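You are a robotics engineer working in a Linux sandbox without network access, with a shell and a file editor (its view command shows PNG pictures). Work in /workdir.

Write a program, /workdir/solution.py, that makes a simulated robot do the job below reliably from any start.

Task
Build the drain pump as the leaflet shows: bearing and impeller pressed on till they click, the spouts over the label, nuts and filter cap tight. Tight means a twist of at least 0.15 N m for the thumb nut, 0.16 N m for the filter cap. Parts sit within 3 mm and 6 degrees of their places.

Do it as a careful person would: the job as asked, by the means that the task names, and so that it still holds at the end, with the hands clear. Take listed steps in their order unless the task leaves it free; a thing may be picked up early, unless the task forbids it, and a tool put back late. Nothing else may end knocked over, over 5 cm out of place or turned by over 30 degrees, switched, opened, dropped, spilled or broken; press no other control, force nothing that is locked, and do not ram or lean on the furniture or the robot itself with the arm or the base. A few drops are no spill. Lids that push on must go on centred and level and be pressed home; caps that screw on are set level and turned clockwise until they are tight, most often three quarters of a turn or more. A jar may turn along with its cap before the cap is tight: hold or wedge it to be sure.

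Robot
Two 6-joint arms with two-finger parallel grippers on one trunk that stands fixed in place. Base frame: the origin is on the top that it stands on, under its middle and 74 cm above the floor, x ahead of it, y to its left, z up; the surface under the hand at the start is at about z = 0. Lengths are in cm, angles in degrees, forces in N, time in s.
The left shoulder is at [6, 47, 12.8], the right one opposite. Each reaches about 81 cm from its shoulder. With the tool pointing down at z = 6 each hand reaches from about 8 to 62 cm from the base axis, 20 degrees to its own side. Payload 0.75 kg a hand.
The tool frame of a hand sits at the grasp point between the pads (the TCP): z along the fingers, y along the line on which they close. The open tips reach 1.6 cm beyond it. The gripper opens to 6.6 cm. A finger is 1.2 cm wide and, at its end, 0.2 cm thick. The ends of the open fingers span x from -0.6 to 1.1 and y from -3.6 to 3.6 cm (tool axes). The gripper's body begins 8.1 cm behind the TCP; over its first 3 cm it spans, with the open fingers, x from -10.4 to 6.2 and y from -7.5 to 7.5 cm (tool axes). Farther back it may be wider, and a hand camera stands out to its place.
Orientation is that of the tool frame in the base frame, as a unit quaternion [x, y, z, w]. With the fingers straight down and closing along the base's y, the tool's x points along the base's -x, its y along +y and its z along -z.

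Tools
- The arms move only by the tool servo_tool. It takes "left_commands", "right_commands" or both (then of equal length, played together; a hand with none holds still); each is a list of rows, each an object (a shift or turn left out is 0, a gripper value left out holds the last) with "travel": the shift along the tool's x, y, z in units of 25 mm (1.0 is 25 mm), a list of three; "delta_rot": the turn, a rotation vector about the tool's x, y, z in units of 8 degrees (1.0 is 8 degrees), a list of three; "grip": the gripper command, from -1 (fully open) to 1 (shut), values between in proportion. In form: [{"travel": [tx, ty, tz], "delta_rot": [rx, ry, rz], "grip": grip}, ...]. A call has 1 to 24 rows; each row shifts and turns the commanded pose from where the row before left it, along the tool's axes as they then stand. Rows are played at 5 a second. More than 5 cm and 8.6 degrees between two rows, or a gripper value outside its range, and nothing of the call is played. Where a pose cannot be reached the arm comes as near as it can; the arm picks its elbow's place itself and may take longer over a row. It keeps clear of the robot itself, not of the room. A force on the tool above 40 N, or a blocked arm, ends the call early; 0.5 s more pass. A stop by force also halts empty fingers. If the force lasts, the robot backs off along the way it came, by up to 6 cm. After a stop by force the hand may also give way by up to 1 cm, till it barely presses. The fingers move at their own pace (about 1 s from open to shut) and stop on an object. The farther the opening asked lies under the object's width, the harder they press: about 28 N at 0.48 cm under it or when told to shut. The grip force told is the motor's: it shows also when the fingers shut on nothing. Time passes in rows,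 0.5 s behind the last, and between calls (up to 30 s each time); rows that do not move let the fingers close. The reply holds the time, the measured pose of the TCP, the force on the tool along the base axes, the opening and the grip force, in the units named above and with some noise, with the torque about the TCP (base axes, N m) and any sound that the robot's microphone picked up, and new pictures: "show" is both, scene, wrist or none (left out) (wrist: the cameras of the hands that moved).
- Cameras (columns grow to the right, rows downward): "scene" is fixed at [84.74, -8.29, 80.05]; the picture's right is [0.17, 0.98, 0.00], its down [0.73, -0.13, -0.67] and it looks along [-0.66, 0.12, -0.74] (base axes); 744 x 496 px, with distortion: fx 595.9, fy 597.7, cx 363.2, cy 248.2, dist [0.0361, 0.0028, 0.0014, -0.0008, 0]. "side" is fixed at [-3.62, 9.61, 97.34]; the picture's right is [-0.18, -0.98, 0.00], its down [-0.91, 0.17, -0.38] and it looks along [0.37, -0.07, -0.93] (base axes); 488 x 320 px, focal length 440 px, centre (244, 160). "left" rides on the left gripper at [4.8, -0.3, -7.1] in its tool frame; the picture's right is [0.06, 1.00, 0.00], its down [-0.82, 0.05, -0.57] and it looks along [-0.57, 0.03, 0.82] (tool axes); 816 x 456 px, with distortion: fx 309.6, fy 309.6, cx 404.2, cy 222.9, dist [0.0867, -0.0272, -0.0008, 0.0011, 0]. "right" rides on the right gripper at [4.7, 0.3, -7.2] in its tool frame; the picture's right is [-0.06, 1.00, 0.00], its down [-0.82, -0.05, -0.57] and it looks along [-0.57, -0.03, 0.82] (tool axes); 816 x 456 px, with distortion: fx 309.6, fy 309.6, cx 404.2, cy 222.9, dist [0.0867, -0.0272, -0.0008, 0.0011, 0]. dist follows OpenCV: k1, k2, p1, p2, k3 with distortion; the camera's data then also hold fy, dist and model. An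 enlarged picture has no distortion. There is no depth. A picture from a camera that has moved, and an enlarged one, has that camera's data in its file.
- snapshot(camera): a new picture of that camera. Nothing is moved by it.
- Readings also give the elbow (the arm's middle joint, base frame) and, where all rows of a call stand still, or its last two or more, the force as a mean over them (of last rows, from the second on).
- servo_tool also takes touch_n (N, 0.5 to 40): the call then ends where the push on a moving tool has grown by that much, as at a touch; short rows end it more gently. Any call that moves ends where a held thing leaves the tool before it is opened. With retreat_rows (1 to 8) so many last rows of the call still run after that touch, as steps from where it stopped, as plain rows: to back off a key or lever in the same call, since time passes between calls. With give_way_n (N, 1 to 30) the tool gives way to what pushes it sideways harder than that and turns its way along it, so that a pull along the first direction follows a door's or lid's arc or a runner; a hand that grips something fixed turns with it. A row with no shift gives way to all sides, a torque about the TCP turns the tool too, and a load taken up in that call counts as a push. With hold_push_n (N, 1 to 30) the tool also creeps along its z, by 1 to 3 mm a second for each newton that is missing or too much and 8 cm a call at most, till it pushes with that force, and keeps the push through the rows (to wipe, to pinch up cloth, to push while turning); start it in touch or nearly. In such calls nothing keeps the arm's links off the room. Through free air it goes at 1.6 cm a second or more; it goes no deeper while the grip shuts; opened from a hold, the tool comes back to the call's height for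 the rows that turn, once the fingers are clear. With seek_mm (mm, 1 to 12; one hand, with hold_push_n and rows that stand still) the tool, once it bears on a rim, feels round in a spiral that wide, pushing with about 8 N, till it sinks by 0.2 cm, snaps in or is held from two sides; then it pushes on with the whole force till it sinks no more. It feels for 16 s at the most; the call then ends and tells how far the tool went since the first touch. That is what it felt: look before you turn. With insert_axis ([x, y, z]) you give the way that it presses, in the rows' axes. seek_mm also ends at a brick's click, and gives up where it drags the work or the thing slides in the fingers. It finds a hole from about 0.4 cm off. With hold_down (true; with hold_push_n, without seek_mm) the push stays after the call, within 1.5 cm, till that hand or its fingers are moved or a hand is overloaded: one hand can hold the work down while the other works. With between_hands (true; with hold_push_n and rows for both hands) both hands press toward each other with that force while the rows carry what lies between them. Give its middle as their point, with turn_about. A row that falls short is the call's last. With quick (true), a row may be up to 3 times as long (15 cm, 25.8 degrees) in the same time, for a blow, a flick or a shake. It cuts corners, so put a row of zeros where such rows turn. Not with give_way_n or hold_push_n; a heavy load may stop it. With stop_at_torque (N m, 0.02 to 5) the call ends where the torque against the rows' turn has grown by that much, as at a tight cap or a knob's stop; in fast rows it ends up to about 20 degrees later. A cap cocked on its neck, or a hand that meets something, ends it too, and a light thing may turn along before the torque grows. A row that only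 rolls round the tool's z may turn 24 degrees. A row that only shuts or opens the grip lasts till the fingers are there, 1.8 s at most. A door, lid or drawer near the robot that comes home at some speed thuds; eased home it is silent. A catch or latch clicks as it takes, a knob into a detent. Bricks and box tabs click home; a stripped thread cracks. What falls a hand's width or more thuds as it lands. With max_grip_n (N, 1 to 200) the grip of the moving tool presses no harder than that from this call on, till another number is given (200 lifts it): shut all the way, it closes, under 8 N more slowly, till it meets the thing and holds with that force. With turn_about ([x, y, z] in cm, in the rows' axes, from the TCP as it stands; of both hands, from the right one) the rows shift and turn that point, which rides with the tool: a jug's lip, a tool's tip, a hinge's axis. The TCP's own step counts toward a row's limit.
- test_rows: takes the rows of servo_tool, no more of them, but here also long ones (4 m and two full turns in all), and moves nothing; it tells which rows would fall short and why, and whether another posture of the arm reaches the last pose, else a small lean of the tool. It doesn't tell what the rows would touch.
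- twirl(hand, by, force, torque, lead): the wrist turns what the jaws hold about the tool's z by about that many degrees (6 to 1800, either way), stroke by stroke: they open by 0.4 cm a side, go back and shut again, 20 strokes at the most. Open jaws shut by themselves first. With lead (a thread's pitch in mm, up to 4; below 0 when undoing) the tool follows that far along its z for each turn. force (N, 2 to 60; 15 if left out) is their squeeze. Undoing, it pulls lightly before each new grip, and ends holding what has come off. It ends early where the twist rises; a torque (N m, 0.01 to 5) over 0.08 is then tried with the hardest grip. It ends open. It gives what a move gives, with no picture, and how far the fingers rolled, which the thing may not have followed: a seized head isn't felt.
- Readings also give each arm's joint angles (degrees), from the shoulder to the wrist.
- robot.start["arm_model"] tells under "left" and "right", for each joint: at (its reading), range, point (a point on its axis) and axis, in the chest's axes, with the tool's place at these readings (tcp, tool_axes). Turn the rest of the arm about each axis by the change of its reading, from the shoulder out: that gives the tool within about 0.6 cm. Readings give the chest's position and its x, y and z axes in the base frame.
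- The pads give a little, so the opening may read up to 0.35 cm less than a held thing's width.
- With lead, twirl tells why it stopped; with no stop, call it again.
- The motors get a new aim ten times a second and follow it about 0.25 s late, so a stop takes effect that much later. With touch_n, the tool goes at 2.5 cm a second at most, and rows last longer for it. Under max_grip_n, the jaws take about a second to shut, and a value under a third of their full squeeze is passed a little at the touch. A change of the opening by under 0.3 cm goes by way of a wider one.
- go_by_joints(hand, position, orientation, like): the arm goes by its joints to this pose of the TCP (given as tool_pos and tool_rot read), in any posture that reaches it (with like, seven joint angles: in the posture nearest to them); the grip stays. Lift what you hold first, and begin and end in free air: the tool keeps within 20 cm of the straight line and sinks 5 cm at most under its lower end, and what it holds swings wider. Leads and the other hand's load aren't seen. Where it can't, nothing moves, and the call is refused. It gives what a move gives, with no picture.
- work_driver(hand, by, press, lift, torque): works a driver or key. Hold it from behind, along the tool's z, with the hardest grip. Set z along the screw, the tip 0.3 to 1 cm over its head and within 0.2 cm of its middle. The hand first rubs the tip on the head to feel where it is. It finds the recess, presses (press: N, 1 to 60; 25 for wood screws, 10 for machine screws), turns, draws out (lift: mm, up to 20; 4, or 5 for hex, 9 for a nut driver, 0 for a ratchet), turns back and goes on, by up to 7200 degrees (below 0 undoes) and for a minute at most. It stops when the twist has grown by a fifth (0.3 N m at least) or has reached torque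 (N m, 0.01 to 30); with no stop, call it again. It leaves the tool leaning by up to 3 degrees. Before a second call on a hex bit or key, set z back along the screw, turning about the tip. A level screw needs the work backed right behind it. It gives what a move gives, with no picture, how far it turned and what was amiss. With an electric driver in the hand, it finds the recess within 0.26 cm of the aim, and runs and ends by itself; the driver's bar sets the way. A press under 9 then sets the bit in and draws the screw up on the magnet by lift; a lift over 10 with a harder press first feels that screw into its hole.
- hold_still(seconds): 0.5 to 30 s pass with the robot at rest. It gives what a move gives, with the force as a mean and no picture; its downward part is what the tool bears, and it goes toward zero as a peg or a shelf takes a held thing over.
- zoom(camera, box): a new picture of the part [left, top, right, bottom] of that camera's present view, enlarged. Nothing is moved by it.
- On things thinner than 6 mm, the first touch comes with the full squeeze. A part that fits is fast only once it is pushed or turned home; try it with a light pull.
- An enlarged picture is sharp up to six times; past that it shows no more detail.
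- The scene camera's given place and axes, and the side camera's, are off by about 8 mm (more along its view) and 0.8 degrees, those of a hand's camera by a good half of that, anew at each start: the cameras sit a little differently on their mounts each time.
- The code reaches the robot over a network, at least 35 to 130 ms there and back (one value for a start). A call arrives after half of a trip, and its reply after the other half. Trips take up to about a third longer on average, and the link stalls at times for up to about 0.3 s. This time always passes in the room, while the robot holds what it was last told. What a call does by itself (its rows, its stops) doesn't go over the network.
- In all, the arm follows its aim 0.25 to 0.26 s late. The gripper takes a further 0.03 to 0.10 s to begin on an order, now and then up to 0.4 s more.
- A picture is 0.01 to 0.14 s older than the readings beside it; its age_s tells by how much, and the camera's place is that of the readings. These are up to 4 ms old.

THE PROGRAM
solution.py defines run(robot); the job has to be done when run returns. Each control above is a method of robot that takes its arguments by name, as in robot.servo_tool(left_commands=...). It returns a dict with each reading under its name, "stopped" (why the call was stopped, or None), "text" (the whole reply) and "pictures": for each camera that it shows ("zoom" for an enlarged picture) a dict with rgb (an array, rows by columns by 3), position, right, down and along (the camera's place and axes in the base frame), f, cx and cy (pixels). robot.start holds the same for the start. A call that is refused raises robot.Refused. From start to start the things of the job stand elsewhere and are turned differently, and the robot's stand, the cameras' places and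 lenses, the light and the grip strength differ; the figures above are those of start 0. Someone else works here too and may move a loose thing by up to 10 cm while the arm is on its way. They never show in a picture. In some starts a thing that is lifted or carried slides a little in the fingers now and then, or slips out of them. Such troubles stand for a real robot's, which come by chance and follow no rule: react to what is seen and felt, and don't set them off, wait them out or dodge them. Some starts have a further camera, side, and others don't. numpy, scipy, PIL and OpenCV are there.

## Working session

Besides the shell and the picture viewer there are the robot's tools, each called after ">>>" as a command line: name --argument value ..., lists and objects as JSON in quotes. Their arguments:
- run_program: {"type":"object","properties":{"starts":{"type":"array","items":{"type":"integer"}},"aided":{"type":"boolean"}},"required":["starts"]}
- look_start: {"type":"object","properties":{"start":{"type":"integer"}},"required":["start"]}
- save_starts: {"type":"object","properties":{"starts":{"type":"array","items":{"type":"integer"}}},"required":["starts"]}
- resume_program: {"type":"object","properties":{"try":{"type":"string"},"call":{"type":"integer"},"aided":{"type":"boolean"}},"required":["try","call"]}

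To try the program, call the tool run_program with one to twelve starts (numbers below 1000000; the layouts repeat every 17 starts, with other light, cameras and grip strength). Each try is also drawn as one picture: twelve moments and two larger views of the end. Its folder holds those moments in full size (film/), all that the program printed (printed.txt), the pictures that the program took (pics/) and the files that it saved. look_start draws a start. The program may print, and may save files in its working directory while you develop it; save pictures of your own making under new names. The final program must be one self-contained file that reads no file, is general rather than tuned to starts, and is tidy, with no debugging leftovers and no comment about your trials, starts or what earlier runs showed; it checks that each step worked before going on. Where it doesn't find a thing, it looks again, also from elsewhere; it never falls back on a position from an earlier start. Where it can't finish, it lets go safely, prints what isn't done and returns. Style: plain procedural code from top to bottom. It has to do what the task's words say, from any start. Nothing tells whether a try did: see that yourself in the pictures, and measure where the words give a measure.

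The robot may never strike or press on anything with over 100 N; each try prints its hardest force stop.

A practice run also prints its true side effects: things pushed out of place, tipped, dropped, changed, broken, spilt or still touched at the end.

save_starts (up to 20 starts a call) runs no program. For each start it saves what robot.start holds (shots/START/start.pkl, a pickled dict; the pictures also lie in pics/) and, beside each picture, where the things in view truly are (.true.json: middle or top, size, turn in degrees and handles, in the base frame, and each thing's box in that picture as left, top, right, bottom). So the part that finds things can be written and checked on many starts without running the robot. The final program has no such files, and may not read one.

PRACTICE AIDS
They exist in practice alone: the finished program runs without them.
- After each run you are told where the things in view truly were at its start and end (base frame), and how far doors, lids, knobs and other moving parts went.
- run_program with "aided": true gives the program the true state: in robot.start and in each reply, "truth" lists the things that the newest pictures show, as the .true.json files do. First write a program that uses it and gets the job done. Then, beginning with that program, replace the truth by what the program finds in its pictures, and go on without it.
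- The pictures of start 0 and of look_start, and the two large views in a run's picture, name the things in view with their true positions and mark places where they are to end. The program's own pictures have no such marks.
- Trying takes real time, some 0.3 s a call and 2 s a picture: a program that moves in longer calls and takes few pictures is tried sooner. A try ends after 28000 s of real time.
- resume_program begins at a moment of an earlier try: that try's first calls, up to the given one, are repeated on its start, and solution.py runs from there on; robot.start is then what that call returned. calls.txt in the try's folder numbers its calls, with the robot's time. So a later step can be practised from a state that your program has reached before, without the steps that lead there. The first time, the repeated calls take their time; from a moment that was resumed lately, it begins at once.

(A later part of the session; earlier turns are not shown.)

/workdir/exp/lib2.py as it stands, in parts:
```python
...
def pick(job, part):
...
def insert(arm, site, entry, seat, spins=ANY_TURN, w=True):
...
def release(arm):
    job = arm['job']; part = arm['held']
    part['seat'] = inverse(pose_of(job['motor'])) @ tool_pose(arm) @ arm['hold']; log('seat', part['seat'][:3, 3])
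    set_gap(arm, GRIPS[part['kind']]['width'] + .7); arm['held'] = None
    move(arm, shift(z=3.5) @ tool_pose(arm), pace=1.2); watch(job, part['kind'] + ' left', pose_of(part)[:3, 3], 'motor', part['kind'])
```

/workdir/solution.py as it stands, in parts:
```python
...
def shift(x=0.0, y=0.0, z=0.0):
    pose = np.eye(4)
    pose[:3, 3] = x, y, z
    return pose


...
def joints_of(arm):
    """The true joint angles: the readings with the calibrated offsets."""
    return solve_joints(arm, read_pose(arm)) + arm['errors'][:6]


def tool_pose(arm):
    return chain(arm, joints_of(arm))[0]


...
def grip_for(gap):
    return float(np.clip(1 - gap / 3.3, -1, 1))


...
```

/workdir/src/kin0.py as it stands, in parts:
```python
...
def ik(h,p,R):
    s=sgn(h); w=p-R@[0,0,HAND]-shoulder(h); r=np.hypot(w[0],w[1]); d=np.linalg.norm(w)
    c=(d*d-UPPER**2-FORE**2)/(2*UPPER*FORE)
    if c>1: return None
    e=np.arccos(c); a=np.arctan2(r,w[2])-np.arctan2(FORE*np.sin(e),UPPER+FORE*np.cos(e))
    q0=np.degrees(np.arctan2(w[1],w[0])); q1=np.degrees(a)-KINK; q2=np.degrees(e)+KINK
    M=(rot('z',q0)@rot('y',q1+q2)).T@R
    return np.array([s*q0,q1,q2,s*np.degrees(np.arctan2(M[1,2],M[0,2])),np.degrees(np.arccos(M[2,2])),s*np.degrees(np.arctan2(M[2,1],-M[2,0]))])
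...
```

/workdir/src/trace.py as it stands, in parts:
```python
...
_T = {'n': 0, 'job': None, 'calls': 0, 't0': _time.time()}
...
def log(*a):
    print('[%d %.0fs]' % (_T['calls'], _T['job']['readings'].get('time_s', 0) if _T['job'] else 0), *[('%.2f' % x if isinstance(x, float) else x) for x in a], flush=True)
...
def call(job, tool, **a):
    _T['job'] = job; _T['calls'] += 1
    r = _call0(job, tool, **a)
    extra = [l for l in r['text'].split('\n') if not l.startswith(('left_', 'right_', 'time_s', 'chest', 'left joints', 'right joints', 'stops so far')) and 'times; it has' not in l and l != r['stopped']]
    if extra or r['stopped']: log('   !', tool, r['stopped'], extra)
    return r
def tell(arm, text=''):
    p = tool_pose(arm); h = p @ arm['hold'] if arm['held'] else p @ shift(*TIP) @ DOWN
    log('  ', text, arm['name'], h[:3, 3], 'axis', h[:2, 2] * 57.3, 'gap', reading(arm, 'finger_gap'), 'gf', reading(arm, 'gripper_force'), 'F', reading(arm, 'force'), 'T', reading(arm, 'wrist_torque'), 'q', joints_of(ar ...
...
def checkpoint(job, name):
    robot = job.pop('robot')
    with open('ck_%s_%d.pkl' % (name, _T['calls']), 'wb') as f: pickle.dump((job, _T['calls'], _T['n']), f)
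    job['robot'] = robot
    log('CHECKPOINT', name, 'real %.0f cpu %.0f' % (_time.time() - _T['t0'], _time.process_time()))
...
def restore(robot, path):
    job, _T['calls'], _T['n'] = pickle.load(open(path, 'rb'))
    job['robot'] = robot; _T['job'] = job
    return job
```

>>> resume_program --try "007_start7" --call 136 --aided true

```text
start 7: the program ran to its end; ended at 277 s after 56 calls; force stops 0; side effects: none; picture: runs/008_start7/film.png
truly, at the start (base frame, cm): pump motor middle [23.8, -3.5, 5.6], turned -166.0 degrees; magnet rotor middle [24.9, -22.1, 4.0], turned -50.0 degrees; seal ring middle [34.1, 14.8, 2.0], turned -91.0 degrees; pump housing middle [37.4, -24.3, 4.7], turned -91.0 degrees; fluff filter middle [29.3, 30.8, 3.5], turned 5.0 degrees; brass bearing middle [25.8, 23.4, 1.5], turned 54.0 degrees; impeller middle [18.1, 24.1, 1.7], turned 129.0 degrees; thumb nut middle [26.8, -42.6, 1.7], turned -94.0 degrees; thumb nut middle [40.6, 3.8, 1.7], turned -9.0 degrees; thumb nut middle [36.1, -15.0, 1.7], turned -113.0 degrees; filter cap middle [18.1, -35.8, 2.9], turned 109.0 degrees; drain pump kit board middle [42.3, -3.8, 0.9], turned -91.0 degrees; leaflet middle [59.4, -4.1, 14.2], turned -91.0 degrees
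truly, at the end (base frame, cm): pump motor middle [23.6, -4.4, 5.6], turned -170.0 degrees; magnet rotor middle [23.3, -3.3, 4.6], turned -46.0 degrees; seal ring middle [23.4, -3.4, 5.8], turned -124.0 degrees; pump housing middle [23.4, -3.2, 9.3], turned -170.0 degrees; fluff filter middle [29.3, 30.8, 3.5], turned 5.0 degrees; brass bearing middle [23.4, -3.4, 5.8], turned 72.0 degrees; impeller middle [23.3, -3.3, 7.2], turned 160.0 degrees; thumb nut middle [26.8, -42.6, 1.7], turned -94.0 degrees; thumb nut middle [40.6, 3.8, 1.7], turned -9.0 degrees; thumb nut middle [24.3, -8.9, 10.0], turned 67.0 degrees; filter cap middle [18.1, -35.8, 2.9], turned 109.0 degrees; drain pump kit board middle [42.3, -3.8, 0.9], turned -91.0 degrees; leaflet middle [59.4, -4.1, 14.2], turned -91.0 degrees
 [2.4, -0.3, 1.1] T [-0.03, 0.19, 0.09] q [64.9 16.5 89.3 -1.9 74.9 -0.4]
[175 244s]      [24.4, -8.7, 10.2] -95.00 0 [9.4, 11.0]
[175 244s]    TRUTH pump motor [23.6, -4.3, 5.6] -169.00 0 [0.9, 10.2]
[177 248s]    stroke 6 right [24.73 -8.71  9.47] axis [-2.08  0.42] gap 2.06 gf 28.90 F [1.5, 2.2, 4.7] T [-0.19, 0.16, 0.09] q [64.9 16.5 89.5 -2.1 74.8  0.9]
[177 248s]      [24.4, -8.8, 10.2] -162.00 0 [9.4, 11.0]
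[177 248s]    TRUTH pump motor [23.5, -4.4, 5.6] -169.00 0 [0.9, 10.2]
[179 252s]    stroke 7 right [24.79 -8.69  9.42] axis [-2.11  0.29] gap 2.03 gf 29.10 F [2.5, 3.6, 4.0] T [-0.17, 0.16, 0.12] q [64.9 16.5 89.5 -2.  74.6  1.7]
[179 252s]      [24.5, -8.7, 10.2] 132.00 0 [9.4, 11.0]
[179 252s]    TRUTH pump motor [23.6, -4.3, 5.6] -169.00 0 [0.9, 10.2]
[181 255s]    stroke 8 right [24.71 -8.74  9.36] axis [-2.07  0.47] gap 2.03 gf 29.30 F [0.5, -1.7, -0.7] T [0.03, 0.06, 0.1] q [64.9 16.5 89.6 -2.1 74.7  2.8]
[181 255s]      [24.4, -8.8, 10.2] 62.00 0 [9.3, 11.0]
[181 255s]    TRUTH pump motor [23.6, -4.4, 5.6] -169.00 0 [0.9, 10.2]
[183 259s]    stroke 9 right [24.63 -8.82  9.36] axis [-1.87  0.62] gap 2.03 gf 28.60 F [0.5, -0.4, 0.4] T [-0.2, 0.11, 0.1] q [64.9 16.5 89.7 -1.9 74.9  3.5]
[183 259s]      [24.3, -8.9, 10.1] -9.00 0 [9.3, 10.9]
[183 259s]    TRUTH pump motor [23.5, -4.4, 5.6] -170.00 0 [0.9, 10.2]
[185 263s]    stroke 10 right [24.69 -8.76  9.38] axis [-1.9   0.49] gap 2.03 gf 28.90 F [0.4, -2.6, 0.2] T [0.14, 0.28, 0.1] q [64.8 16.5 89.6 -1.9 74.8  4.7]
[185 263s]      [24.4, -8.8, 10.1] -81.00 0 [9.3, 10.9]
[185 263s]    TRUTH pump motor [23.6, -4.4, 5.6] -170.00 0 [0.9, 10.2]
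[187 267s]    stroke 11 right [24.71 -8.78  9.36] axis [-1.86  0.65] gap 2.03 gf 29.40 F [-0.7, -2.0, -0.4] T [-0.03, 0.04, 0.1] q [64.8 16.6 89.5 -1.9 75.   4.9]
[187 267s]      [24.4, -8.8, 10.1] -152.00 0 [9.3, 10.9]
[187 267s]    TRUTH pump motor [23.6, -4.4, 5.6] -169.00 0 [0.9, 10.2]
[189 271s]    stroke 12 right [24.75 -8.72  9.33] axis [-1.98  0.47] gap 2.06 gf 28.80 F [1.7, -0.8, 0.8] T [0.04, 0.17, 0.11] q [64.8 16.6 89.6 -1.9 74.7  6.2]
[189 271s]      [24.4, -8.8, 10.1] 137.00 0 [9.3, 10.9]
[189 271s]    TRUTH pump motor [23.6, -4.4, 5.6] -169.00 0 [0.9, 10.2]
[191 274s]    stroke 13 right [24.68 -8.75  9.31] axis [-1.94  0.64] gap 2.06 gf 29.00 F [0.5, 0.3, 0.6] T [-0.05, 0.07, 0.11] q [64.9 16.6 89.5 -1.9 74.8  6.7]
[191 274s]      [24.3, -8.9, 10.0] 67.00 0 [9.2, 10.9]
[191 274s]    TRUTH pump motor [23.6, -4.4, 5.6] -170.00 0 [0.9, 10.2]
```

```bash
cd /workdir; grep -v '\[26.8, -42.6\|\[40.6, 3.8' runs/008_start7/printed.txt | sed 's/ gf [0-9.]*//' | cut -c1-260 | grep -v '^left\|^right\|^chest' | head -75; C=3 python3 tv.py 008_start7 46 47 51 52 53 54
```

```text
[136 183s]     right [23.55 -2.34  7.15] axis [0.15 0.68] gap 4.87 F [-3.3, -8.2, 3.7] T [0.35, -0.27, 0.08] q [ 66.9  24.6  71.3   3.   83.7 110.9]
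[137 192s]    ! servo_tool stopped in row 3 (right hand): it sank and bears again, or is held from two sides; the commanded pose is now the measured one ['the right tool went since the first touch: [0.17, -0.75, -1.61]']
[137 192s] time_s: 192.1
the right tool went since the first touch: [0.17, -0.75, -1.61]
stopped in row 3 (right hand): it sank and bears again, or is held from two sides; the commanded pose is now the measured one
[137 192s]    seek right [23.58 -3.04  5.47] axis [1.18 1.25] gap 4.87 F [1.8, 3.8, 2.6] T [-0.08, -0.03, 0.01] q [ 66.1  24.7  74.4   3.7  81.4 109.7]
[138 192s]  #046 housing
[138 192s]    TRUTH pump motor [23.6, -4.2, 5.6] -167.00 0 [0.9, 10.2]
[138 192s]    TRUTH pump housing [23.4, -3.0, 9.5] -167.00 2 [5.4, 13.6]
[139 193s]    seated right [23.55 -3.07  5.28] axis [1.09 1.03] gap 4.87 F [-0.5, -0.6, 12.0] T [0.31, -0.25, -0.04] q [ 66.2  24.5  75.2   3.8  80.7 109.3]
[140 194s] seat [0.36 0.62 4.39]
[143 197s]  #047 housing left
[143 197s]    TRUTH pump motor [23.6, -4.2, 5.6] -167.00 0 [0.9, 10.2]
[143 197s]    TRUTH pump housing [23.4, -3.0, 9.3] -168.00 0 [5.5, 13.1]
[143 197s] CHECKPOINT housing real 250 cpu 1
[143 197s] PICK nut right 165 0.50
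[145 203s]  #048 nut s=0.73 n=299 [ 36.44 -14.98   1.02] tilt 0.2 d [0.34 0.02 0.12 0.02 0.24 0.  ]
[147 204s]  #049 nut s=0.72 n=295 [ 36.47 -14.96   0.99] tilt 0.5 d [-0.   -0.01  0.09 -0.48 -0.17  0.88]
[147 204s]    TRUTH thumb nut [36.1, -15.0, 1.7] -113.00 0 [0.9, 2.5]
[149 206s] [ 36.32 -15.19   1.52] trim 0.03
[150 208s]    down right [ 36.43 -15.16   1.61] axis [0.95 1.14] gap 3.57 F [-5.4, -7.0, 0.2] T [0.1, -0.04, -0.01] q [46.4 25.8 92.2 -0.1 63.5 -7.2]
[151 209s]    shut right [ 36.44 -15.13   1.62] axis [0.95 1.14] gap 2.09 F [-4.0, -5.5, -0.4] T [-0.07, 0.01, 0.01] q [46.4 25.8 92.1 -0.1 63.6 -7.2]
[153 211s]  #050 held nut s=0.71 n=262 [ 36.35 -15.09   3.75] tilt 0.6 d [-0.   -0.08  0.09 -0.06  0.21  0.  ]
[153 211s] hold [ 0.16  0.02  0.02 -0.03 -1.3  -0.31]
[153 211s]    lifted right [ 36.34 -15.09   3.78] axis [0.53 0.21] gap 2.09 F [-1.1, -0.6, -6.4] T [0.04, -0.13, -0.02] q [46.4 23.4 90.2  0.  68.2 -7.3]
[153 211s]    TRUTH thumb nut [36.0, -15.2, 4.5] -113.00 0 [3.7, 5.3]
[153 211s] INSERT nut 90 0.72
[155 216s]  #051 motor s=0.76 n=559 [23.58 -3.06  0.78] tilt 0.4 d [-0.18 -0.69 -0.1  -0.37  0.15 -0.93]
[156 216s]  #052 held nut s=0.59 n=262 [25.27 -7.48 12.1 ] tilt 0.7 d [ 0.   -0.   -0.    0.02 -0.1   0.  ]
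[157 218s]    hover right [25.04 -8.5  10.77] axis [-0.11 -0.05] gap 2.09 F [4.7, 9.9, 0.5] T [-0.13, 0.01, 0.04] q [ 64.5  15.9  87.7  -1.3  76.7 -73.7]
[159 220s] [24.96 -8.48 10.19] trim 0.09
[159 220s]    trimmed right [24.9  -8.49 10.78] axis [0.04 0.02] gap 2.09 F [-2.0, -1.6, -5.4] T [0.12, 0.02, 0.03] q [ 64.7  15.9  87.7  -1.2  76.8 -73.6]
[159 220s] miss [-0.07 -0.01 -0.01  0.07  0.01 -0.08]
[160 220s]  #053 nut
[160 220s]    TRUTH pump motor [23.6, -4.2, 5.6] -167.00 0 [0.9, 10.2]
[160 220s]    TRUTH thumb nut [24.6, -8.6, 11.6] -29.00 0 [10.8, 12.4]
[161 222s]    entered right [25.03 -8.51 10.13] axis [0.66 0.77] gap 2.09 F [-5.8, -10.0, 3.5] T [0.05, -0.03, 0.01] q [ 64.4  17.   87.3  -0.9  77.  -73.5]
[162 223s]    seated right [24.96 -8.52 10.08] axis [-0.47 -0.04] gap 2.09 F [0.8, 2.5, 11.9] T [-0.21, 0.18, -0.04] q [ 64.8  16.1  88.9  -1.7  75.2 -74. ]
[163 223s]  #054 nut
[163 223s]    TRUTH pump motor [23.6, -4.2, 5.6] -167.00 0 [0.9, 10.2]
[163 223s]    TRUTH thumb nut [24.6, -8.6, 10.8] -28.00 0 [10.0, 11.6]
[164 224s]    relaxed right [24.93 -8.48  9.75] axis [-0.51 -0.15] gap 2.09 F [2.2, 2.7, 1.2] T [0.09, 0.03, -0.01] q [ 64.9  16.2  89.3  -1.6  74.5 -74.1]
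[164 224s] CHECKPOINT nut real 299 cpu 2
[165 226s]    stroke 0 right [24.75 -8.62  9.72] axis [-2.   -0.07] gap 2.09 F [-0.8, -4.0, -0.9] T [0.15, -0.03, 0.08] q [64.9 16.2 89.3 -1.9 74.8 -4.7]
[165 226s]      [24.4, -8.7, 10.5] -97.00 2 [9.7, 11.4]
[165 226s]    TRUTH pump motor [23.6, -4.3, 5.6] -168.00 0 [0.9, 10.2]
[167 229s]    stroke 1 right [24.71 -8.74  9.59] axis [-1.77  0.4 ] gap 2.03 F [2.9, 1.4, 1.6] T [-0.16, 0.07, 0.13] q [64.9 16.4 89.3 -1.9 75.1 -4.2]
[167 229s]      [24.4, -8.8, 10.3] -178.00 0 [9.5, 11.1]
[167 229s]    TRUTH pump motor [23.5, -4.4, 5.6] -169.00 0 [0.9, 10.2]
[169 233s]    stroke 2 right [24.68 -8.79  9.59] axis [-1.67  0.5 ] gap 2.06 F [-0.4, -3.3, 0.1] T [0.01, 0.11, 0.1] q [64.9 16.4 89.3 -1.8 75.3 -3. ]
[169 233s]      [24.4, -8.8, 10.3] 111.00 0 [9.5, 11.1]
[169 233s]    TRUTH pump motor [23.5, -4.4, 5.6] -169.00 0 [0.9, 10.2]
[171 237s]    stroke 3 right [24.68 -8.73  9.54] axis [-1.85  0.38] gap 2.09 F [-0.1, -2.7, 1.0] T [-0.07, 0.14, 0.11] q [64.9 16.4 89.4 -1.9 75.  -2.4]
[171 237s]      [24.4, -8.8, 10.2] 43.00 0 [9.4, 11.0]
[171 237s]    TRUTH pump motor [23.5, -4.4, 5.6] -169.00 0 [0.9, 10.2]
[173 241s]    stroke 4 right [24.75 -8.66  9.54] axis [-2.03  0.28] gap 2.09 F [1.3, 0.0, 1.1] T [-0.07, 0.09, 0.07] q [64.9 16.5 89.3 -2.  74.8 -1. ]
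[173 241s]      [24.4, -8.8, 10.2] -26.00 0 [9.4, 11.0]
[173 241s]    TRUTH pump motor [23.5, -4.3, 5.6] -169.00 0 [0.9, 10.2]
[175 244s]    stroke 5 right [24.73 -8.67  9.51] axis [-1.93  0.36] gap 2.09 F [2.4, -0.3, 1.1] T [-0.03, 0.19, 0.09] q [64.9 16.5 89.3 -1.9 74.9 -0.4]
[175 244s]      [24.4, -8.7, 10.2] -95.00 0 [9.4, 11.0]
[175 244s]    TRUTH pump motor [23.6, -4.3, 5.6] -169.00 0 [0.9, 10.2]
[177 248s]    stroke 6 right [24.73 -8.71  9.47] axis [-2.08  0.42] gap 2.06 F [1.5, 2.2, 4.7] T [-0.19, 0.16, 0.09] q [64.9 16.5 89.5 -2.1 74.8  0.9]
[177 248s]      [24.4, -8.8, 10.2] -162.00 0 [9.4, 11.0]
[177 248s]    TRUTH pump motor [23.5, -4.4, 5.6] -169.00 0 [0.9, 10.2]
[179 252s]    stroke 7 right [24.79 -8.69  9.42] axis [-2.11  0.29] gap 2.03 F [2.5, 3.6, 4.0] T [-0.17, 0.16, 0.12] q [64.9 16.5 89.5 -2.  74.6  1.7]
[179 252s]      [24.5, -8.7, 10.2] 132.00 0 [9.4, 11.0]
[179 252s]    TRUTH pump motor [23.6, -4.3, 5.6] -169.00 0 [0.9, 10.2]
[181 255s]    stroke 8 right [24.71 -8.74  9.36] axis [-2.07  0.47] gap 2.03 F [0.5, -1.7, -0.7] T [0.03, 0.06, 0.1] q [64.9 16.5 89.6 -2.1 74.7  2.8]
[181 255s]      [24.4, -8.8, 10.2] 62.00 0 [9.3, 11.0]
[181 255s]    TRUTH pump motor [23.6, -4.4, 5.6] -169.00 0 [0.9, 10.2]
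[183 259s]    stroke 9 right [24.63 -8.82  9.36] axis [-1.87  0.62] gap 2.03 F [0.5, -0.4, 0.4] T [-0.2, 0.11, 0.1] q [64.9 16.5 89.7 -1.9 74.9  3.5]
[183 259s]      [24.3, -8.9, 10.1] -9.00 0 [9.3, 10.9]
[183 259s]    TRUTH pump motor [23.5, -4.4, 5.6] -170.00 0 [0.9, 10.2]
[185 263s]    stroke 10 right [24.69 -8.76  9.38] axis [-1.9   0.49] gap 2.03 F [0.4, -2.6, 0.2] T [0.14, 0.28, 0.1] q [64.8 16.5 89.6 -1.9 74.8  4.7]
[185 263s]      [24.4, -8.8, 10.1] -81.00 0 [9.3, 10.9]
```

View /workdir/pics/m.png

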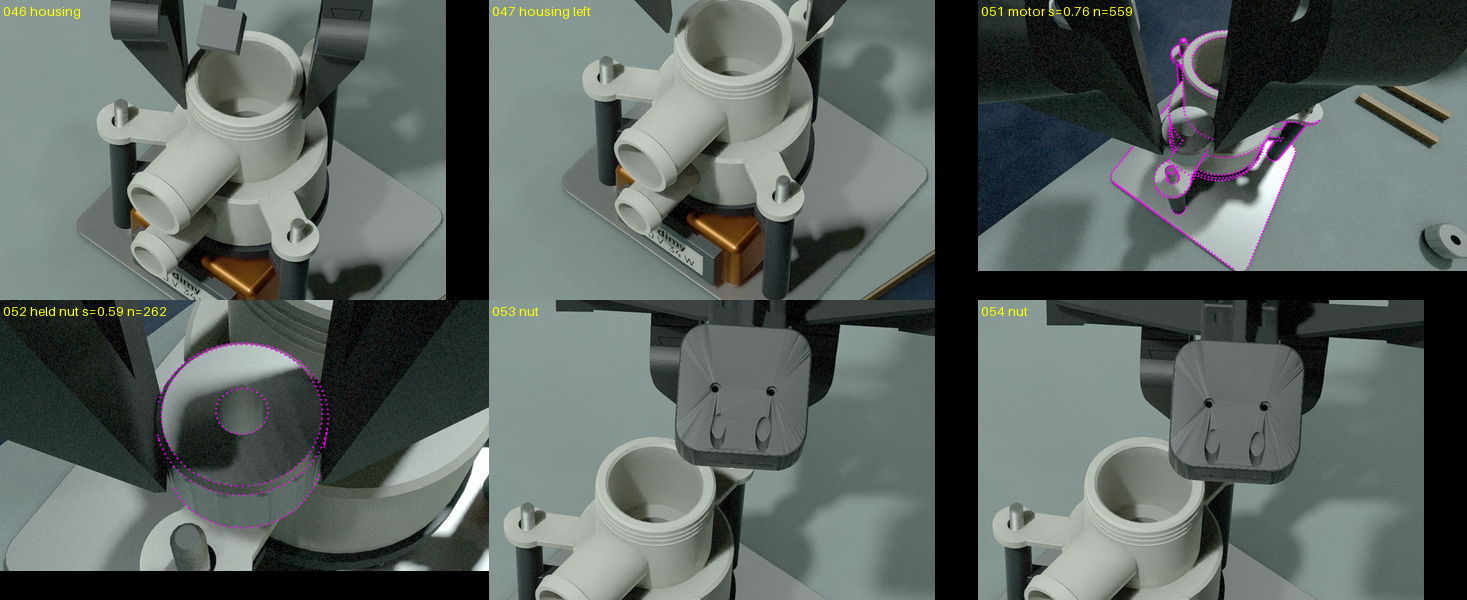

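```bash
cd /workdir
cat exp/id1.py; ls runs/003_start0; cut -c1-200 runs/003_start0/printed.txt | head -70
```

```text
def run(robot):
    log=[]
    for h,p in [('left',[26,5,14.]),('right',[28,-24,16.])]:
        if h=='left': robot.go_by_joints(hand='right',position=[28,-24,24.],orientation=[0,1,0,0])
        p=np.array(p); R=DOWN
        t=time.time()
        r=robot.go_by_joints(hand=h,position=list(p),orientation=[0,1,0,0]); print(r['text'] if h=='left' else '',time.time()-t)
        q0=ik(h,p,R); cur=(p,R); log.append((h,-1,q0,r))
        r=robot.hold_still(seconds=2); log.append((h,-1,q0,r))
        for j in range(6):
            for d in [0.2,0.4,0.6,0.8,1.0,1.3,1.6,1.4,1.2,1,0.8,0.6,0.4,0.2,0,-.3,-.6,-1,-1.4,-1.2,-1,-.7,-.4,0]:
                q=q0.copy(); q[j]+=d; n=fk(h,q)
                r=robot.servo_tool(**{h+'_commands':[row(cur,n),{},{}]}); cur=n
                log.append((h,j,q,r))
            r=robot.hold_still(seconds=3); log.append((h,j,q,r))
        print(time.time()-t)
    print(robot.test_rows(right_commands=[{'travel':[-20,0,0]}])['text'])
    print(robot.test_rows(right_commands=[{'travel':[0,0,0]}]))
    pickle.dump(log,open('log.pkl','wb'))
calls.txt
film
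film.png
log.pkl
pics
printed.txt
solution.py
time_s: 3.7
left_tool_pos: [25.97, 5.1, 13.69]
left_tool_rot: [0.003, 1.0, 0.004, -0.002]
left_force: [0.7, -0.8, 2.6]
left_wrist_torque: [0.07, 0.03, -0.09]
left_finger_gap: 6.61
left_gripper_force: 0.0
left_joint angles: [64.5, 22.5, 0.0, 76.4, 0.0, 81.8, 64.1]
left_elbow: [13.29, 31.71, 38.21]
right_tool_pos: [28.04, -23.84, 23.32]
right_tool_rot: [-0.002, 1.0, -0.009, -0.009]
right_force: [3.9, 6.0, 3.4]
right_wrist_torque: [-0.1, 0.01, -0.12]
right_finger_gap: 6.61
right_gripper_force: 0.1
right_joint angles: [46.4, -6.6, 0.0, 96.6, 0.0, 91.5, 46.2]
right_elbow: [7.7, -45.2, 43.28]
chest position: [-0.01, 0.01, 12.79]
chest axes: [[1.0, 0.0, 0.0], [0.0, 1.0, 0.0], [0.0, 0.0, 1.0]] 0.9728481769561768
252.2834084033966
 2.3325836658477783
246.6753535270691
right hand would fall short: row 1 (row 1: the arm is stretched; short by 20.9 cm and 0.0 degrees; no clear posture reaches the last pose from here)
{'stopped': None, 'text': 'every row is in reach', 'every row is in reach': '', 'pictures': {}}
```

```bash
cd /workdir && python3 - <<'EOF'
import pickle,numpy as np
exec(open('src/kin0.py').read())
np.set_printoptions(precision=2,suppress=True,linewidth=200,floatmode='fixed',sign=' ')
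from scipy.spatial.transform import Rotation
L=pickle.load(open('runs/003_start0/log.pkl','rb'))
q0=L[0][2]
for h,j,q,r in L[:80]:
    m=ik(h,np.array(r[h+'_tool_pos']),Rotation.from_quat(r[h+'_tool_rot']).as_matrix())
    print(j,'%5.2f'%(q-q0)[j],m-q0,np.array(r[h+'_tool_pos']),np.array(r.get(h+'_mean force',r[h+'_force'])))
EOF
```

```text
-1  0.00 [-0.02  0.25  0.21  0.01  0.05 -0.37] [ 25.97   5.10  13.69] [ 0.70 -0.80  2.60]
-1  0.00 [ 0.00  0.37  0.19 -0.04  0.05 -0.33] [ 25.97   5.09  13.60] [ 0.71 -0.51  2.85]
0  0.20 [-0.02  0.42  0.29 -0.04 -0.10 -0.13] [ 25.99   5.09  13.51] [ 0.97 -0.68  2.91]
0  0.40 [ 0.03  0.39  0.38 -0.04 -0.15 -0.08] [ 25.95   5.09  13.49] [ 0.10  0.97  1.75]
0  0.60 [ 0.26  0.44  0.34 -0.09 -0.06 -0.07] [ 25.79   5.03  13.47] [ 1.20 -0.70  2.37]
0  0.80 [ 0.50  0.41  0.43 -0.09 -0.13  0.06] [ 25.60   4.96  13.44] [-0.02  2.47  0.51]
0  1.00 [ 0.80  0.51  0.31 -0.18  0.11  0.03] [ 25.40   4.90  13.43] [-0.98  4.04  0.49]
0  1.30 [ 0.94  0.52  0.31 -0.08 -0.11  0.03] [ 25.30   4.77  13.42] [ 1.82 -2.38  2.87]
0  1.60 [ 1.32  0.56  0.36 -0.13 -0.10  0.08] [ 25.02   4.67  13.36] [ 1.26 -0.93  1.68]
0  1.40 [ 1.36  0.56  0.40 -0.18 -0.03  0.13] [ 24.99   4.70  13.34] [-0.08  1.34  0.60]
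0  1.20 [ 1.37  0.56  0.43 -0.18 -0.05  0.14] [ 24.98   4.70  13.33] [ 0.80 -2.43  2.25]
0  1.00 [ 1.36  0.57  0.44 -0.18 -0.08  0.13] [ 24.99   4.70  13.31] [-0.12 -1.65  1.68]
0  0.80 [ 1.16  0.55  0.54 -0.03 -0.23 -0.09] [ 25.09   4.74  13.27] [ 0.71 -3.38  2.51]
0  0.60 [ 0.91  0.52  0.61 -0.03 -0.26 -0.00] [ 25.27   4.84  13.26] [-0.46 -1.02  1.47]
0  0.40 [ 0.78  0.59  0.55  0.08 -0.22  0.08] [ 25.34   4.86  13.24] [ 0.59 -2.66  2.17]
0  0.20 [ 0.58  0.62  0.58  0.03  0.08  0.00] [ 25.45   5.04  13.20] [-2.68  4.08 -0.35]
0  0.00 [ 0.43  0.53  0.72 -0.08 -0.02 -0.01] [ 25.58   5.13  13.20] [-4.64  7.48 -1.69]
0 -0.30 [ 0.03  0.64  0.56 -0.02  0.18  0.03] [ 25.86   5.26  13.19] [-4.58  7.19 -1.64]
0 -0.60 [-0.10  0.63  0.58 -0.13  0.12  0.04] [ 25.99   5.31  13.19] [-2.01  2.80  0.58]
0 -1.00 [-0.64  0.68  0.49 -0.03  0.22  0.05] [ 26.36   5.48  13.20] [-3.49  5.69 -0.89]
0 -1.40 [-1.10  0.67  0.52 -0.04  0.19 -0.06] [ 26.69   5.65  13.19] [-3.90  6.03 -0.62]
0 -1.20 [-1.11  0.70  0.46 -0.04  0.22 -0.07] [ 26.70   5.64  13.20] [-4.13  6.86 -1.64]
0 -1.00 [-1.10  0.71  0.44 -0.04  0.24 -0.06] [ 26.70   5.63  13.20] [-2.53  4.88 -0.87]
0 -0.70 [-1.07  0.67  0.53 -0.04 -0.08 -0.04] [ 26.71   5.56  13.18] [ 1.10 -0.54  1.21]
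0 -0.40 [-0.77  0.74  0.44 -0.09  0.04  0.05] [ 26.50   5.46  13.17] [-0.55  2.05 -0.08]
0  0.00 [-0.35  0.75  0.42 -0.08  0.07  0.00] [ 26.20   5.31  13.18] [-0.27  2.08  0.00]
0  0.00 [-0.31  0.75  0.46 -0.08  0.03  0.04] [ 26.17   5.30  13.16] [-0.49  2.75 -0.01]
1  0.20 [-0.32  0.76  0.46 -0.03 -0.09  0.02] [ 26.18   5.26  13.15] [ 1.33 -0.92  1.68]
1  0.40 [-0.30  0.79  0.57 -0.03 -0.23  0.05] [ 26.16   5.25  13.07] [-0.97  3.07  1.03]
1  0.60 [-0.27  0.86  0.50 -0.08 -0.12  0.09] [ 26.15   5.25  13.05] [-0.27  1.71  2.34]
1  0.80 [-0.28  1.03  0.47 -0.03 -0.38  0.07] [ 26.19   5.16  12.92] [ 0.59 -0.72  2.93]
1  1.00 [-0.26  1.43  0.52 -0.07  0.05  0.10] [ 26.11   5.31  12.58] [-1.54  4.61 -0.11]
1  1.30 [-0.27  1.57  0.52 -0.07 -0.09  0.08] [ 26.14   5.27  12.46] [-0.49  1.16  2.17]
1  1.60 [-0.20  2.01  0.64  0.10 -0.20  0.01] [ 26.03   5.24  12.04] [-1.19  3.51  0.57]
1  1.40 [-0.22  2.03  0.62  0.15 -0.04 -0.13] [ 26.01   5.28  12.04] [-2.35  5.42 -0.82]
1  1.20 [-0.25  2.12  0.48  0.10  0.12 -0.04] [ 26.05   5.29  12.04] [-0.63  2.16 -0.56]
1  1.00 [-0.25  2.13  0.40  0.10  0.44 -0.03] [ 26.01   5.36  12.08] [-2.55  6.01 -2.47]
1  0.80 [-0.23  2.02  0.52  0.04 -0.23 -0.01] [ 26.10   5.20  12.10] [ 0.80  0.39 -1.07]
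1  0.60 [-0.22  2.00  0.52  0.04 -0.22 -0.00] [ 26.09   5.20  12.11] [ 3.48 -6.21  0.09]
1  0.40 [-0.24  1.99  0.51  0.09 -0.04 -0.03] [ 26.06   5.25  12.13] [ 1.14 -1.57 -2.04]
1  0.20 [-0.21  1.93  0.44  0.04 -0.07  0.13] [ 26.07   5.21  12.21] [ 3.20 -5.42 -1.10]
1  0.00 [-0.20  1.86  0.49  0.04 -0.05  0.14] [ 26.05   5.23  12.24] [ 3.19 -4.77 -2.33]
1 -0.30 [-0.17  1.65  0.41 -0.01  0.10 -0.05] [ 26.04   5.24  12.46] [ 2.73 -4.50 -2.32]
1 -0.60 [-0.15  1.32  0.45 -0.02  0.12  0.08] [ 26.02   5.26  12.70] [ 2.89 -4.44 -2.26]
1 -1.00 [-0.18  0.78  0.33 -0.03  0.02  0.06] [ 26.08   5.19  13.20] [ 2.55 -3.83 -2.21]
1 -1.40 [-0.15  0.51  0.51 -0.14  0.05  0.10] [ 26.05   5.28  13.32] [ 1.99 -3.50 -2.47]
1 -1.20 [-0.15  0.53  0.43 -0.09  0.02  0.09] [ 26.06   5.23  13.35] [ 4.39 -8.04 -0.21]
1 -1.00 [-0.13  0.52  0.48 -0.09 -0.28  0.11] [ 26.08   5.15  13.33] [ 4.16 -8.07  0.64]
1 -0.70 [-0.16  0.52  0.48 -0.04 -0.39  0.08] [ 26.10   5.12  13.33] [ 3.76 -7.36  1.25]
1 -0.40 [-0.15  0.53  0.43  0.02  0.07  0.07] [ 26.02   5.23  13.35] [-0.59  1.43 -0.46]
1  0.00 [-0.13  0.52  0.47  0.07 -0.06  0.09] [ 26.00   5.19  13.34] [-0.02 -0.20  1.69]
1  0.00 [-0.12  0.50  0.57  0.07 -0.15  0.09] [ 25.99   5.20  13.30] [-0.20  0.84  0.93]
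2  0.20 [-0.11  0.52  0.58  0.02 -0.08  0.12] [ 25.98   5.23  13.28] [ 0.28  0.52  1.19]
2  0.40 [-0.11  0.49  0.71  0.02 -0.17  0.12] [ 25.97   5.25  13.24] [ 1.37 -1.54  2.67]
2  0.60 [-0.11  0.48  1.30  0.03 -0.25  0.11] [ 25.87   5.46  12.94] [ 0.26  0.66  1.32]
2  0.80 [-0.12  0.56  1.21  0.03  0.02  0.10] [ 25.85   5.51  12.93] [ 0.19  0.44  0.93]
2  1.00 [-0.09  0.61  1.15 -0.01  0.14  0.14] [ 25.84   5.52  12.92] [ 0.09 -0.20  1.86]
2  1.30 [-0.10  0.60  1.46 -0.11  0.04  0.15] [ 25.83   5.63  12.77] [ 2.34 -2.68  2.43]
2  1.60 [-0.12  0.53  1.82  0.20 -0.11  0.08] [ 25.70   5.69  12.64] [ 1.04 -2.69  2.20]
2  1.40 [-0.09  0.57  1.87  0.16  0.17  0.12] [ 25.64   5.79  12.59] [-2.38  4.47 -0.20]
2  1.20 [-0.10  0.66  1.77  0.05  0.13  0.12] [ 25.71   5.76  12.57] [-0.95  2.99 -0.22]
2  1.00 [-0.11  0.68  1.56  0.05  0.32  0.11] [ 25.73   5.74  12.66] [-3.71  8.55 -1.74]
2  0.80 [-0.09  0.66  1.58 -0.01 -0.09  0.14] [ 25.79   5.62  12.66] [-0.31  1.14  0.06]
2  0.60 [-0.08  0.68  1.46 -0.01  0.02  0.15] [ 25.79   5.60  12.71] [-3.31  7.32 -2.05]
2  0.40 [-0.09  0.72  1.32 -0.01  0.12  0.14] [ 25.81   5.58  12.75] [-2.83  6.00 -1.34]
2  0.20 [-0.12  0.67  1.13  0.03 -0.01  0.10] [ 25.87   5.47  12.88] [-3.70  7.79 -2.09]
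2  0.00 [-0.07  0.65  1.05 -0.02 -0.05  0.17] [ 25.87   5.41  12.94] [-2.90  5.52 -1.60]
2 -0.30 [-0.05  0.71  0.46 -0.08  0.06  0.19] [ 25.97   5.22  13.19] [-2.53  5.50 -1.16]
2 -0.60 [-0.07  0.74  0.25 -0.03  0.13  0.16] [ 26.00   5.16  13.27] [-2.87  5.99 -1.71]
2 -1.00 [-0.13  0.67 -0.31  0.06  0.04  0.09] [ 26.13   4.92  13.61] [-3.00  5.90 -1.40]
2 -1.40 [-0.13  0.72 -0.39  0.06  0.08  0.09] [ 26.14   4.90  13.62] [-2.97  6.27 -1.69]
2 -1.20 [-0.08  0.76 -0.53  0.01  0.02  0.14] [ 26.16   4.82  13.65] [-0.48  0.97 -0.05]
2 -1.00 [-0.09  0.75 -0.50  0.11  0.06  0.12] [ 26.12   4.83  13.65] [-0.73  1.37  0.08]
2 -0.70 [-0.11  0.72 -0.44  0.16 -0.08  0.09] [ 26.13   4.81  13.64] [ 1.87 -4.04  2.47]
2 -0.40 [-0.14  0.69 -0.02  0.16 -0.21  0.07] [ 26.09   4.94  13.45] [ 1.47 -2.83  1.90]
2  0.00 [-0.09  0.77  0.55  0.02 -0.30  0.13] [ 26.01   5.14  13.09] [ 2.48 -4.20  2.34]
2  0.00 [-0.07  0.79  0.60 -0.03 -0.26  0.17] [ 25.99   5.17  13.05] [ 2.22 -4.22  1.89]
3  0.20 [-0.06  0.74  0.72  0.08 -0.28  0.16] [ 25.93   5.19  13.03] [ 0.20  0.74 -0.05]
3  0.40 [-0.06  0.74  0.72  0.08 -0.28  0.16] [ 25.93   5.19  13.03] [-1.13  2.38 -0.44]
3  0.60 [-0.03  0.82  0.60  0.03 -0.14  0.19] [ 25.93   5.19  13.03] [-0.74  2.71 -0.16]
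```

```bash
cd /workdir && cat > exp/e4.py <<'EOF'
def nut_truth(job, tgt, kind='thumb nut'):
    return min((t for t in job['readings']['truth'] if t['name'] == kind), key=lambda t: np.linalg.norm(np.array(t['centre']) - tgt))
def rows(arm, r, **o): return call(arm['job'], 'servo_tool', **{arm['name'] + '_commands': r}, **o)
def roll(a): return {'delta_rot': [0, 0, a / 8]}
def state(arm, text, kind='thumb nut'):
    t = nut_truth(arm['job'], tool_pose(arm)[:3, 3], kind); m = nut_truth(arm['job'], 0, 'pump motor'); tell(arm, text); log('    ', t['centre'], t['yaw'], t['tilt'], t['foot_top_z'], 'motor', m['centre'], m['yaw'], 'real %.0f' % (_time.time() - _T['t0']))
def run(robot):
    job = restore(robot, '/workdir/runs/008_start7/ck_nut_164.pkl'); _T['calls'] = 192
    job['readings'].update({k: v for k, v in robot.start.items() if k != 'pictures'})
    P = {p['kind']: p for p in job['parts']}; motor = job['motor']; arm = job['arms'][1]
    rows(arm, [roll(-18)], show='wrist'); state(arm, 'start'); home = joints_of(arm)[5]
    O, S = {'grip': grip_for(2.65)}, {'grip': grip_for(1.6)}
    try:
        rows(arm, [S, roll(45), roll(45), O, roll(-45), roll(-45)] * 4, quick=True, show='wrist'); state(arm, 'quick')
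    except robot.Refused as e: log(e)
    rows(arm, ([S | roll(23)] + [roll(23)] * 3 + [O | roll(-23)] + [roll(-23)] * 3) * 2, show='wrist'); state(arm, 'overlap')
    for i in range(8):
        r = rows(arm, ([S] + [roll(23)] * 4 + [O] + [roll(-23)] * 4) * 2, show='wrist') if i == 0 else None
        if r: state(arm, 'plain'); continue
        try: r = rows(arm, [S] + [roll(23)] * 4 + [O] + [roll(-23)] * 4 + [S] + [roll(23)] * 4, stop_at_torque=.2, show='wrist'); state(arm, 'stop')
        except robot.Refused as e:
            log(e); r = rows(arm, [S] + [roll(23)] * 4, stop_at_torque=.2, show='wrist'); state(arm, 'stop1')
        rows(arm, [O] + [roll((home - joints_of(arm)[5]) / 5)] * 5)
        if r['stopped']: break
    rows(arm, [{'grip': 1}], show='wrist'); state(arm, 'shut')
    for a in (1, 1, 1, 2, 2, 4, 4, 8):
        rows(arm, [roll(a)], show='wrist'); state(arm, 'turn %d' % a)
    rows(arm, [O, roll(-23)])
    rows(arm, [{'grip': 1}] + [roll(4)] * 10, stop_at_torque=.25, show='wrist'); state(arm, 'slow')
    release(arm); checkpoint(job, 'nut')
    arm = pick(job, P['filter']); insert(arm, shift(), 12.18, 8.2, w=False); release(arm); checkpoint(job, 'filter')
    arm = pick(job, P['cap']); insert(arm, shift(), 12.18, 11.3); checkpoint(job, 'cap')
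    for i in range(8):
        r = rows(arm, [{'grip': 1}] + [roll(10)] * 9, stop_at_torque=.3, hold_push_n=6, show='wrist'); state(arm, 'cap', 'filter cap')
        if r['stopped']: break
        rows(arm, [{'grip': -1}] + [roll(-22.5)] * 4)
    for a in (1, 1, 2, 2):
        rows(arm, [roll(a)], show='wrist'); state(arm, 'turn %d' % a, 'filter cap')
    release(arm)
EOF
cat src/[a-g]_*.py src/trace.py exp/lib2.py exp/e4.py > solution.py && python3 -c "import solution"; tail -2 runs/008_start7/calls.txt
```

```text
191 274.5 s servo_tool
192 276.5 s servo_tool
```

>>> resume_program --try "008_start7" --call 192 --aided true

```text
start 7: the program ran to its end; ended at 460 s after 98 calls; force stops 0; side effects: none; picture: runs/009_start7/film.png
truly, at the start (base frame, cm): pump motor middle [23.8, -3.5, 5.6], turned -166.0 degrees; magnet rotor middle [24.9, -22.1, 4.0], turned -50.0 degrees; seal ring middle [34.1, 14.8, 2.0], turned -91.0 degrees; pump housing middle [37.4, -24.3, 4.7], turned -91.0 degrees; fluff filter middle [29.3, 30.8, 3.5], turned 5.0 degrees; brass bearing middle [25.8, 23.4, 1.5], turned 54.0 degrees; impeller middle [18.1, 24.1, 1.7], turned 129.0 degrees; thumb nut middle [26.8, -42.6, 1.7], turned -94.0 degrees; thumb nut middle [40.6, 3.8, 1.7], turned -9.0 degrees; thumb nut middle [36.1, -15.0, 1.7], turned -113.0 degrees; filter cap middle [18.1, -35.8, 2.9], turned 109.0 degrees; drain pump kit board middle [42.3, -3.8, 0.9], turned -91.0 degrees; leaflet middle [59.4, -4.1, 14.2], turned -91.0 degrees
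truly, at the end (base frame, cm): pump motor middle [17.7, 2.8, 5.6], turned 159.0 degrees; pump housing middle [18.1, 4.0, 9.3], turned 159.0 degrees; fluff filter middle [6.9, 5.8, 1.9], turned 157.0 degrees; impeller middle [18.1, 3.9, 7.2], turned 129.0 degrees; thumb nut middle [26.7, -42.4, 1.7], turned -95.0 degrees; thumb nut middle [40.6, 4.0, 1.7], turned -9.0 degrees; thumb nut middle [16.1, -1.4, 9.7], turned -167.0 degrees; filter cap middle [9.4, -4.0, 1.9], turned -13.0 degrees; drain pump kit board middle [42.3, -3.6, 0.9], turned -91.0 degrees; leaflet middle [59.4, -3.9, 14.2], turned -91.0 degrees
 0.07] q [67.9 32.3 60.9  0.9 97.8 83.3]
[275 427s]      [9.4, -4.0, 1.9] -14.00 153 [-1.1, 5.0] motor [24.4, -2.0, 5.6] 162.00 real 592
[277 433s]    cap right [22.95 -3.54  9.19] axis [-2.59 12.8 ] gap 0.00 gf 19.50 F [4.1, 10.2, 11.3] T [-0.03, 0.09, 0.09] q [68.2 32.2 64.3  1.  94.  83.5]
[277 433s]      [9.4, -4.0, 1.9] -14.00 153 [-1.1, 5.0] motor [25.3, 1.0, 5.6] 162.00 real 606
[279 439s]    cap right [22.49 -4.05  7.93] axis [-2.2  13.43] gap 0.00 gf 20.30 F [1.3, 5.4, 12.4] T [-0.12, 0.07, 0.15] q [68.4 31.8 67.5  1.2 91.9 83.5]
[279 439s]      [9.4, -4.0, 1.9] -14.00 153 [-1.1, 5.0] motor [21.5, 2.5, 5.6] -169.00 real 621
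[281 448s]    cap right [22.65 -4.64  4.65] axis [-2.5  13.39] gap 0.00 gf 19.90 F [0.6, 0.8, 2.1] T [0.04, -0.02, 0.08] q [68.1 32.1 73.4  0.9 85.6 83.6]
[281 448s]      [9.4, -4.0, 1.9] -14.00 153 [-1.1, 5.0] motor [20.0, 3.7, 5.6] 178.00 real 645
[283 454s]    ! servo_tool stopped in row 7 (right hand): the torque grew by the amount asked; the commanded pose is now the measured one []
[283 454s]    cap right [21.97 -4.47  3.91] axis [-2.62  5.42] gap 0.00 gf 20.40 F [0.3, 1.6, 0.7] T [-0.04, 0.06, -0.11] q [68.8 31.6 75.7  1.3 82.9 32.8]
[283 454s]      [9.4, -4.0, 1.9] -13.00 153 [-1.1, 5.0] motor [17.8, 2.3, 5.6] 161.00 real 655
[284 455s]    turn 1 right [22.   -4.58  3.93] axis [-2.62  5.81] gap 0.00 gf 21.00 F [0.0, -0.5, 0.3] T [-0.09, -0.02, 0.09] q [68.8 31.7 75.5  1.2 83.3 33.2]
[284 455s]      [9.4, -4.0, 1.9] -13.00 153 [-1.1, 5.0] motor [17.8, 2.3, 5.6] 161.00 real 657
[285 456s]    turn 1 right [21.98 -4.6   3.95] axis [-2.62  6.01] gap 0.00 gf 20.80 F [0.4, -0.8, -0.1] T [-0.05, 0.02, 0.12] q [68.8 31.7 75.5  1.2 83.4 34.2]
[285 456s]      [9.4, -4.0, 1.9] -13.00 153 [-1.1, 5.0] motor [17.8, 2.3, 5.6] 161.00 real 659
[286 456s]    turn 2 right [22.03 -4.49  3.92] axis [-2.95  5.95] gap 0.00 gf 21.00 F [1.1, 2.7, 0.2] T [-0.06, 0.07, 0.09] q [68.8 31.6 75.6  1.1 82.9 36.3]
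[286 456s]      [9.4, -4.0, 1.9] -13.00 153 [-1.1, 5.0] motor [17.8, 2.3, 5.6] 161.00 real 661
[287 457s]    turn 2 right [21.84 -4.57  3.97] axis [-2.71  6.24] gap 0.00 gf 20.60 F [-0.7, -2.2, 4.4] T [0.61, -0.06, 0.33] q [68.9 31.5 75.8  1.4 83.1 37.5]
[287 457s]      [9.4, -4.0, 1.9] -13.00 153 [-1.1, 5.0] motor [17.8, 2.3, 5.6] 161.00 real 665
[287 457s] seat [2.14 1.02 3.08]
[290 460s]  #070 cap left
[290 460s]    TRUTH pump motor [17.7, 2.8, 5.6] 159.00 0 [0.9, 10.2]
[290 460s]    TRUTH filter cap [9.4, -4.0, 1.9] -13.00 153 [-1.1, 5.0]
```

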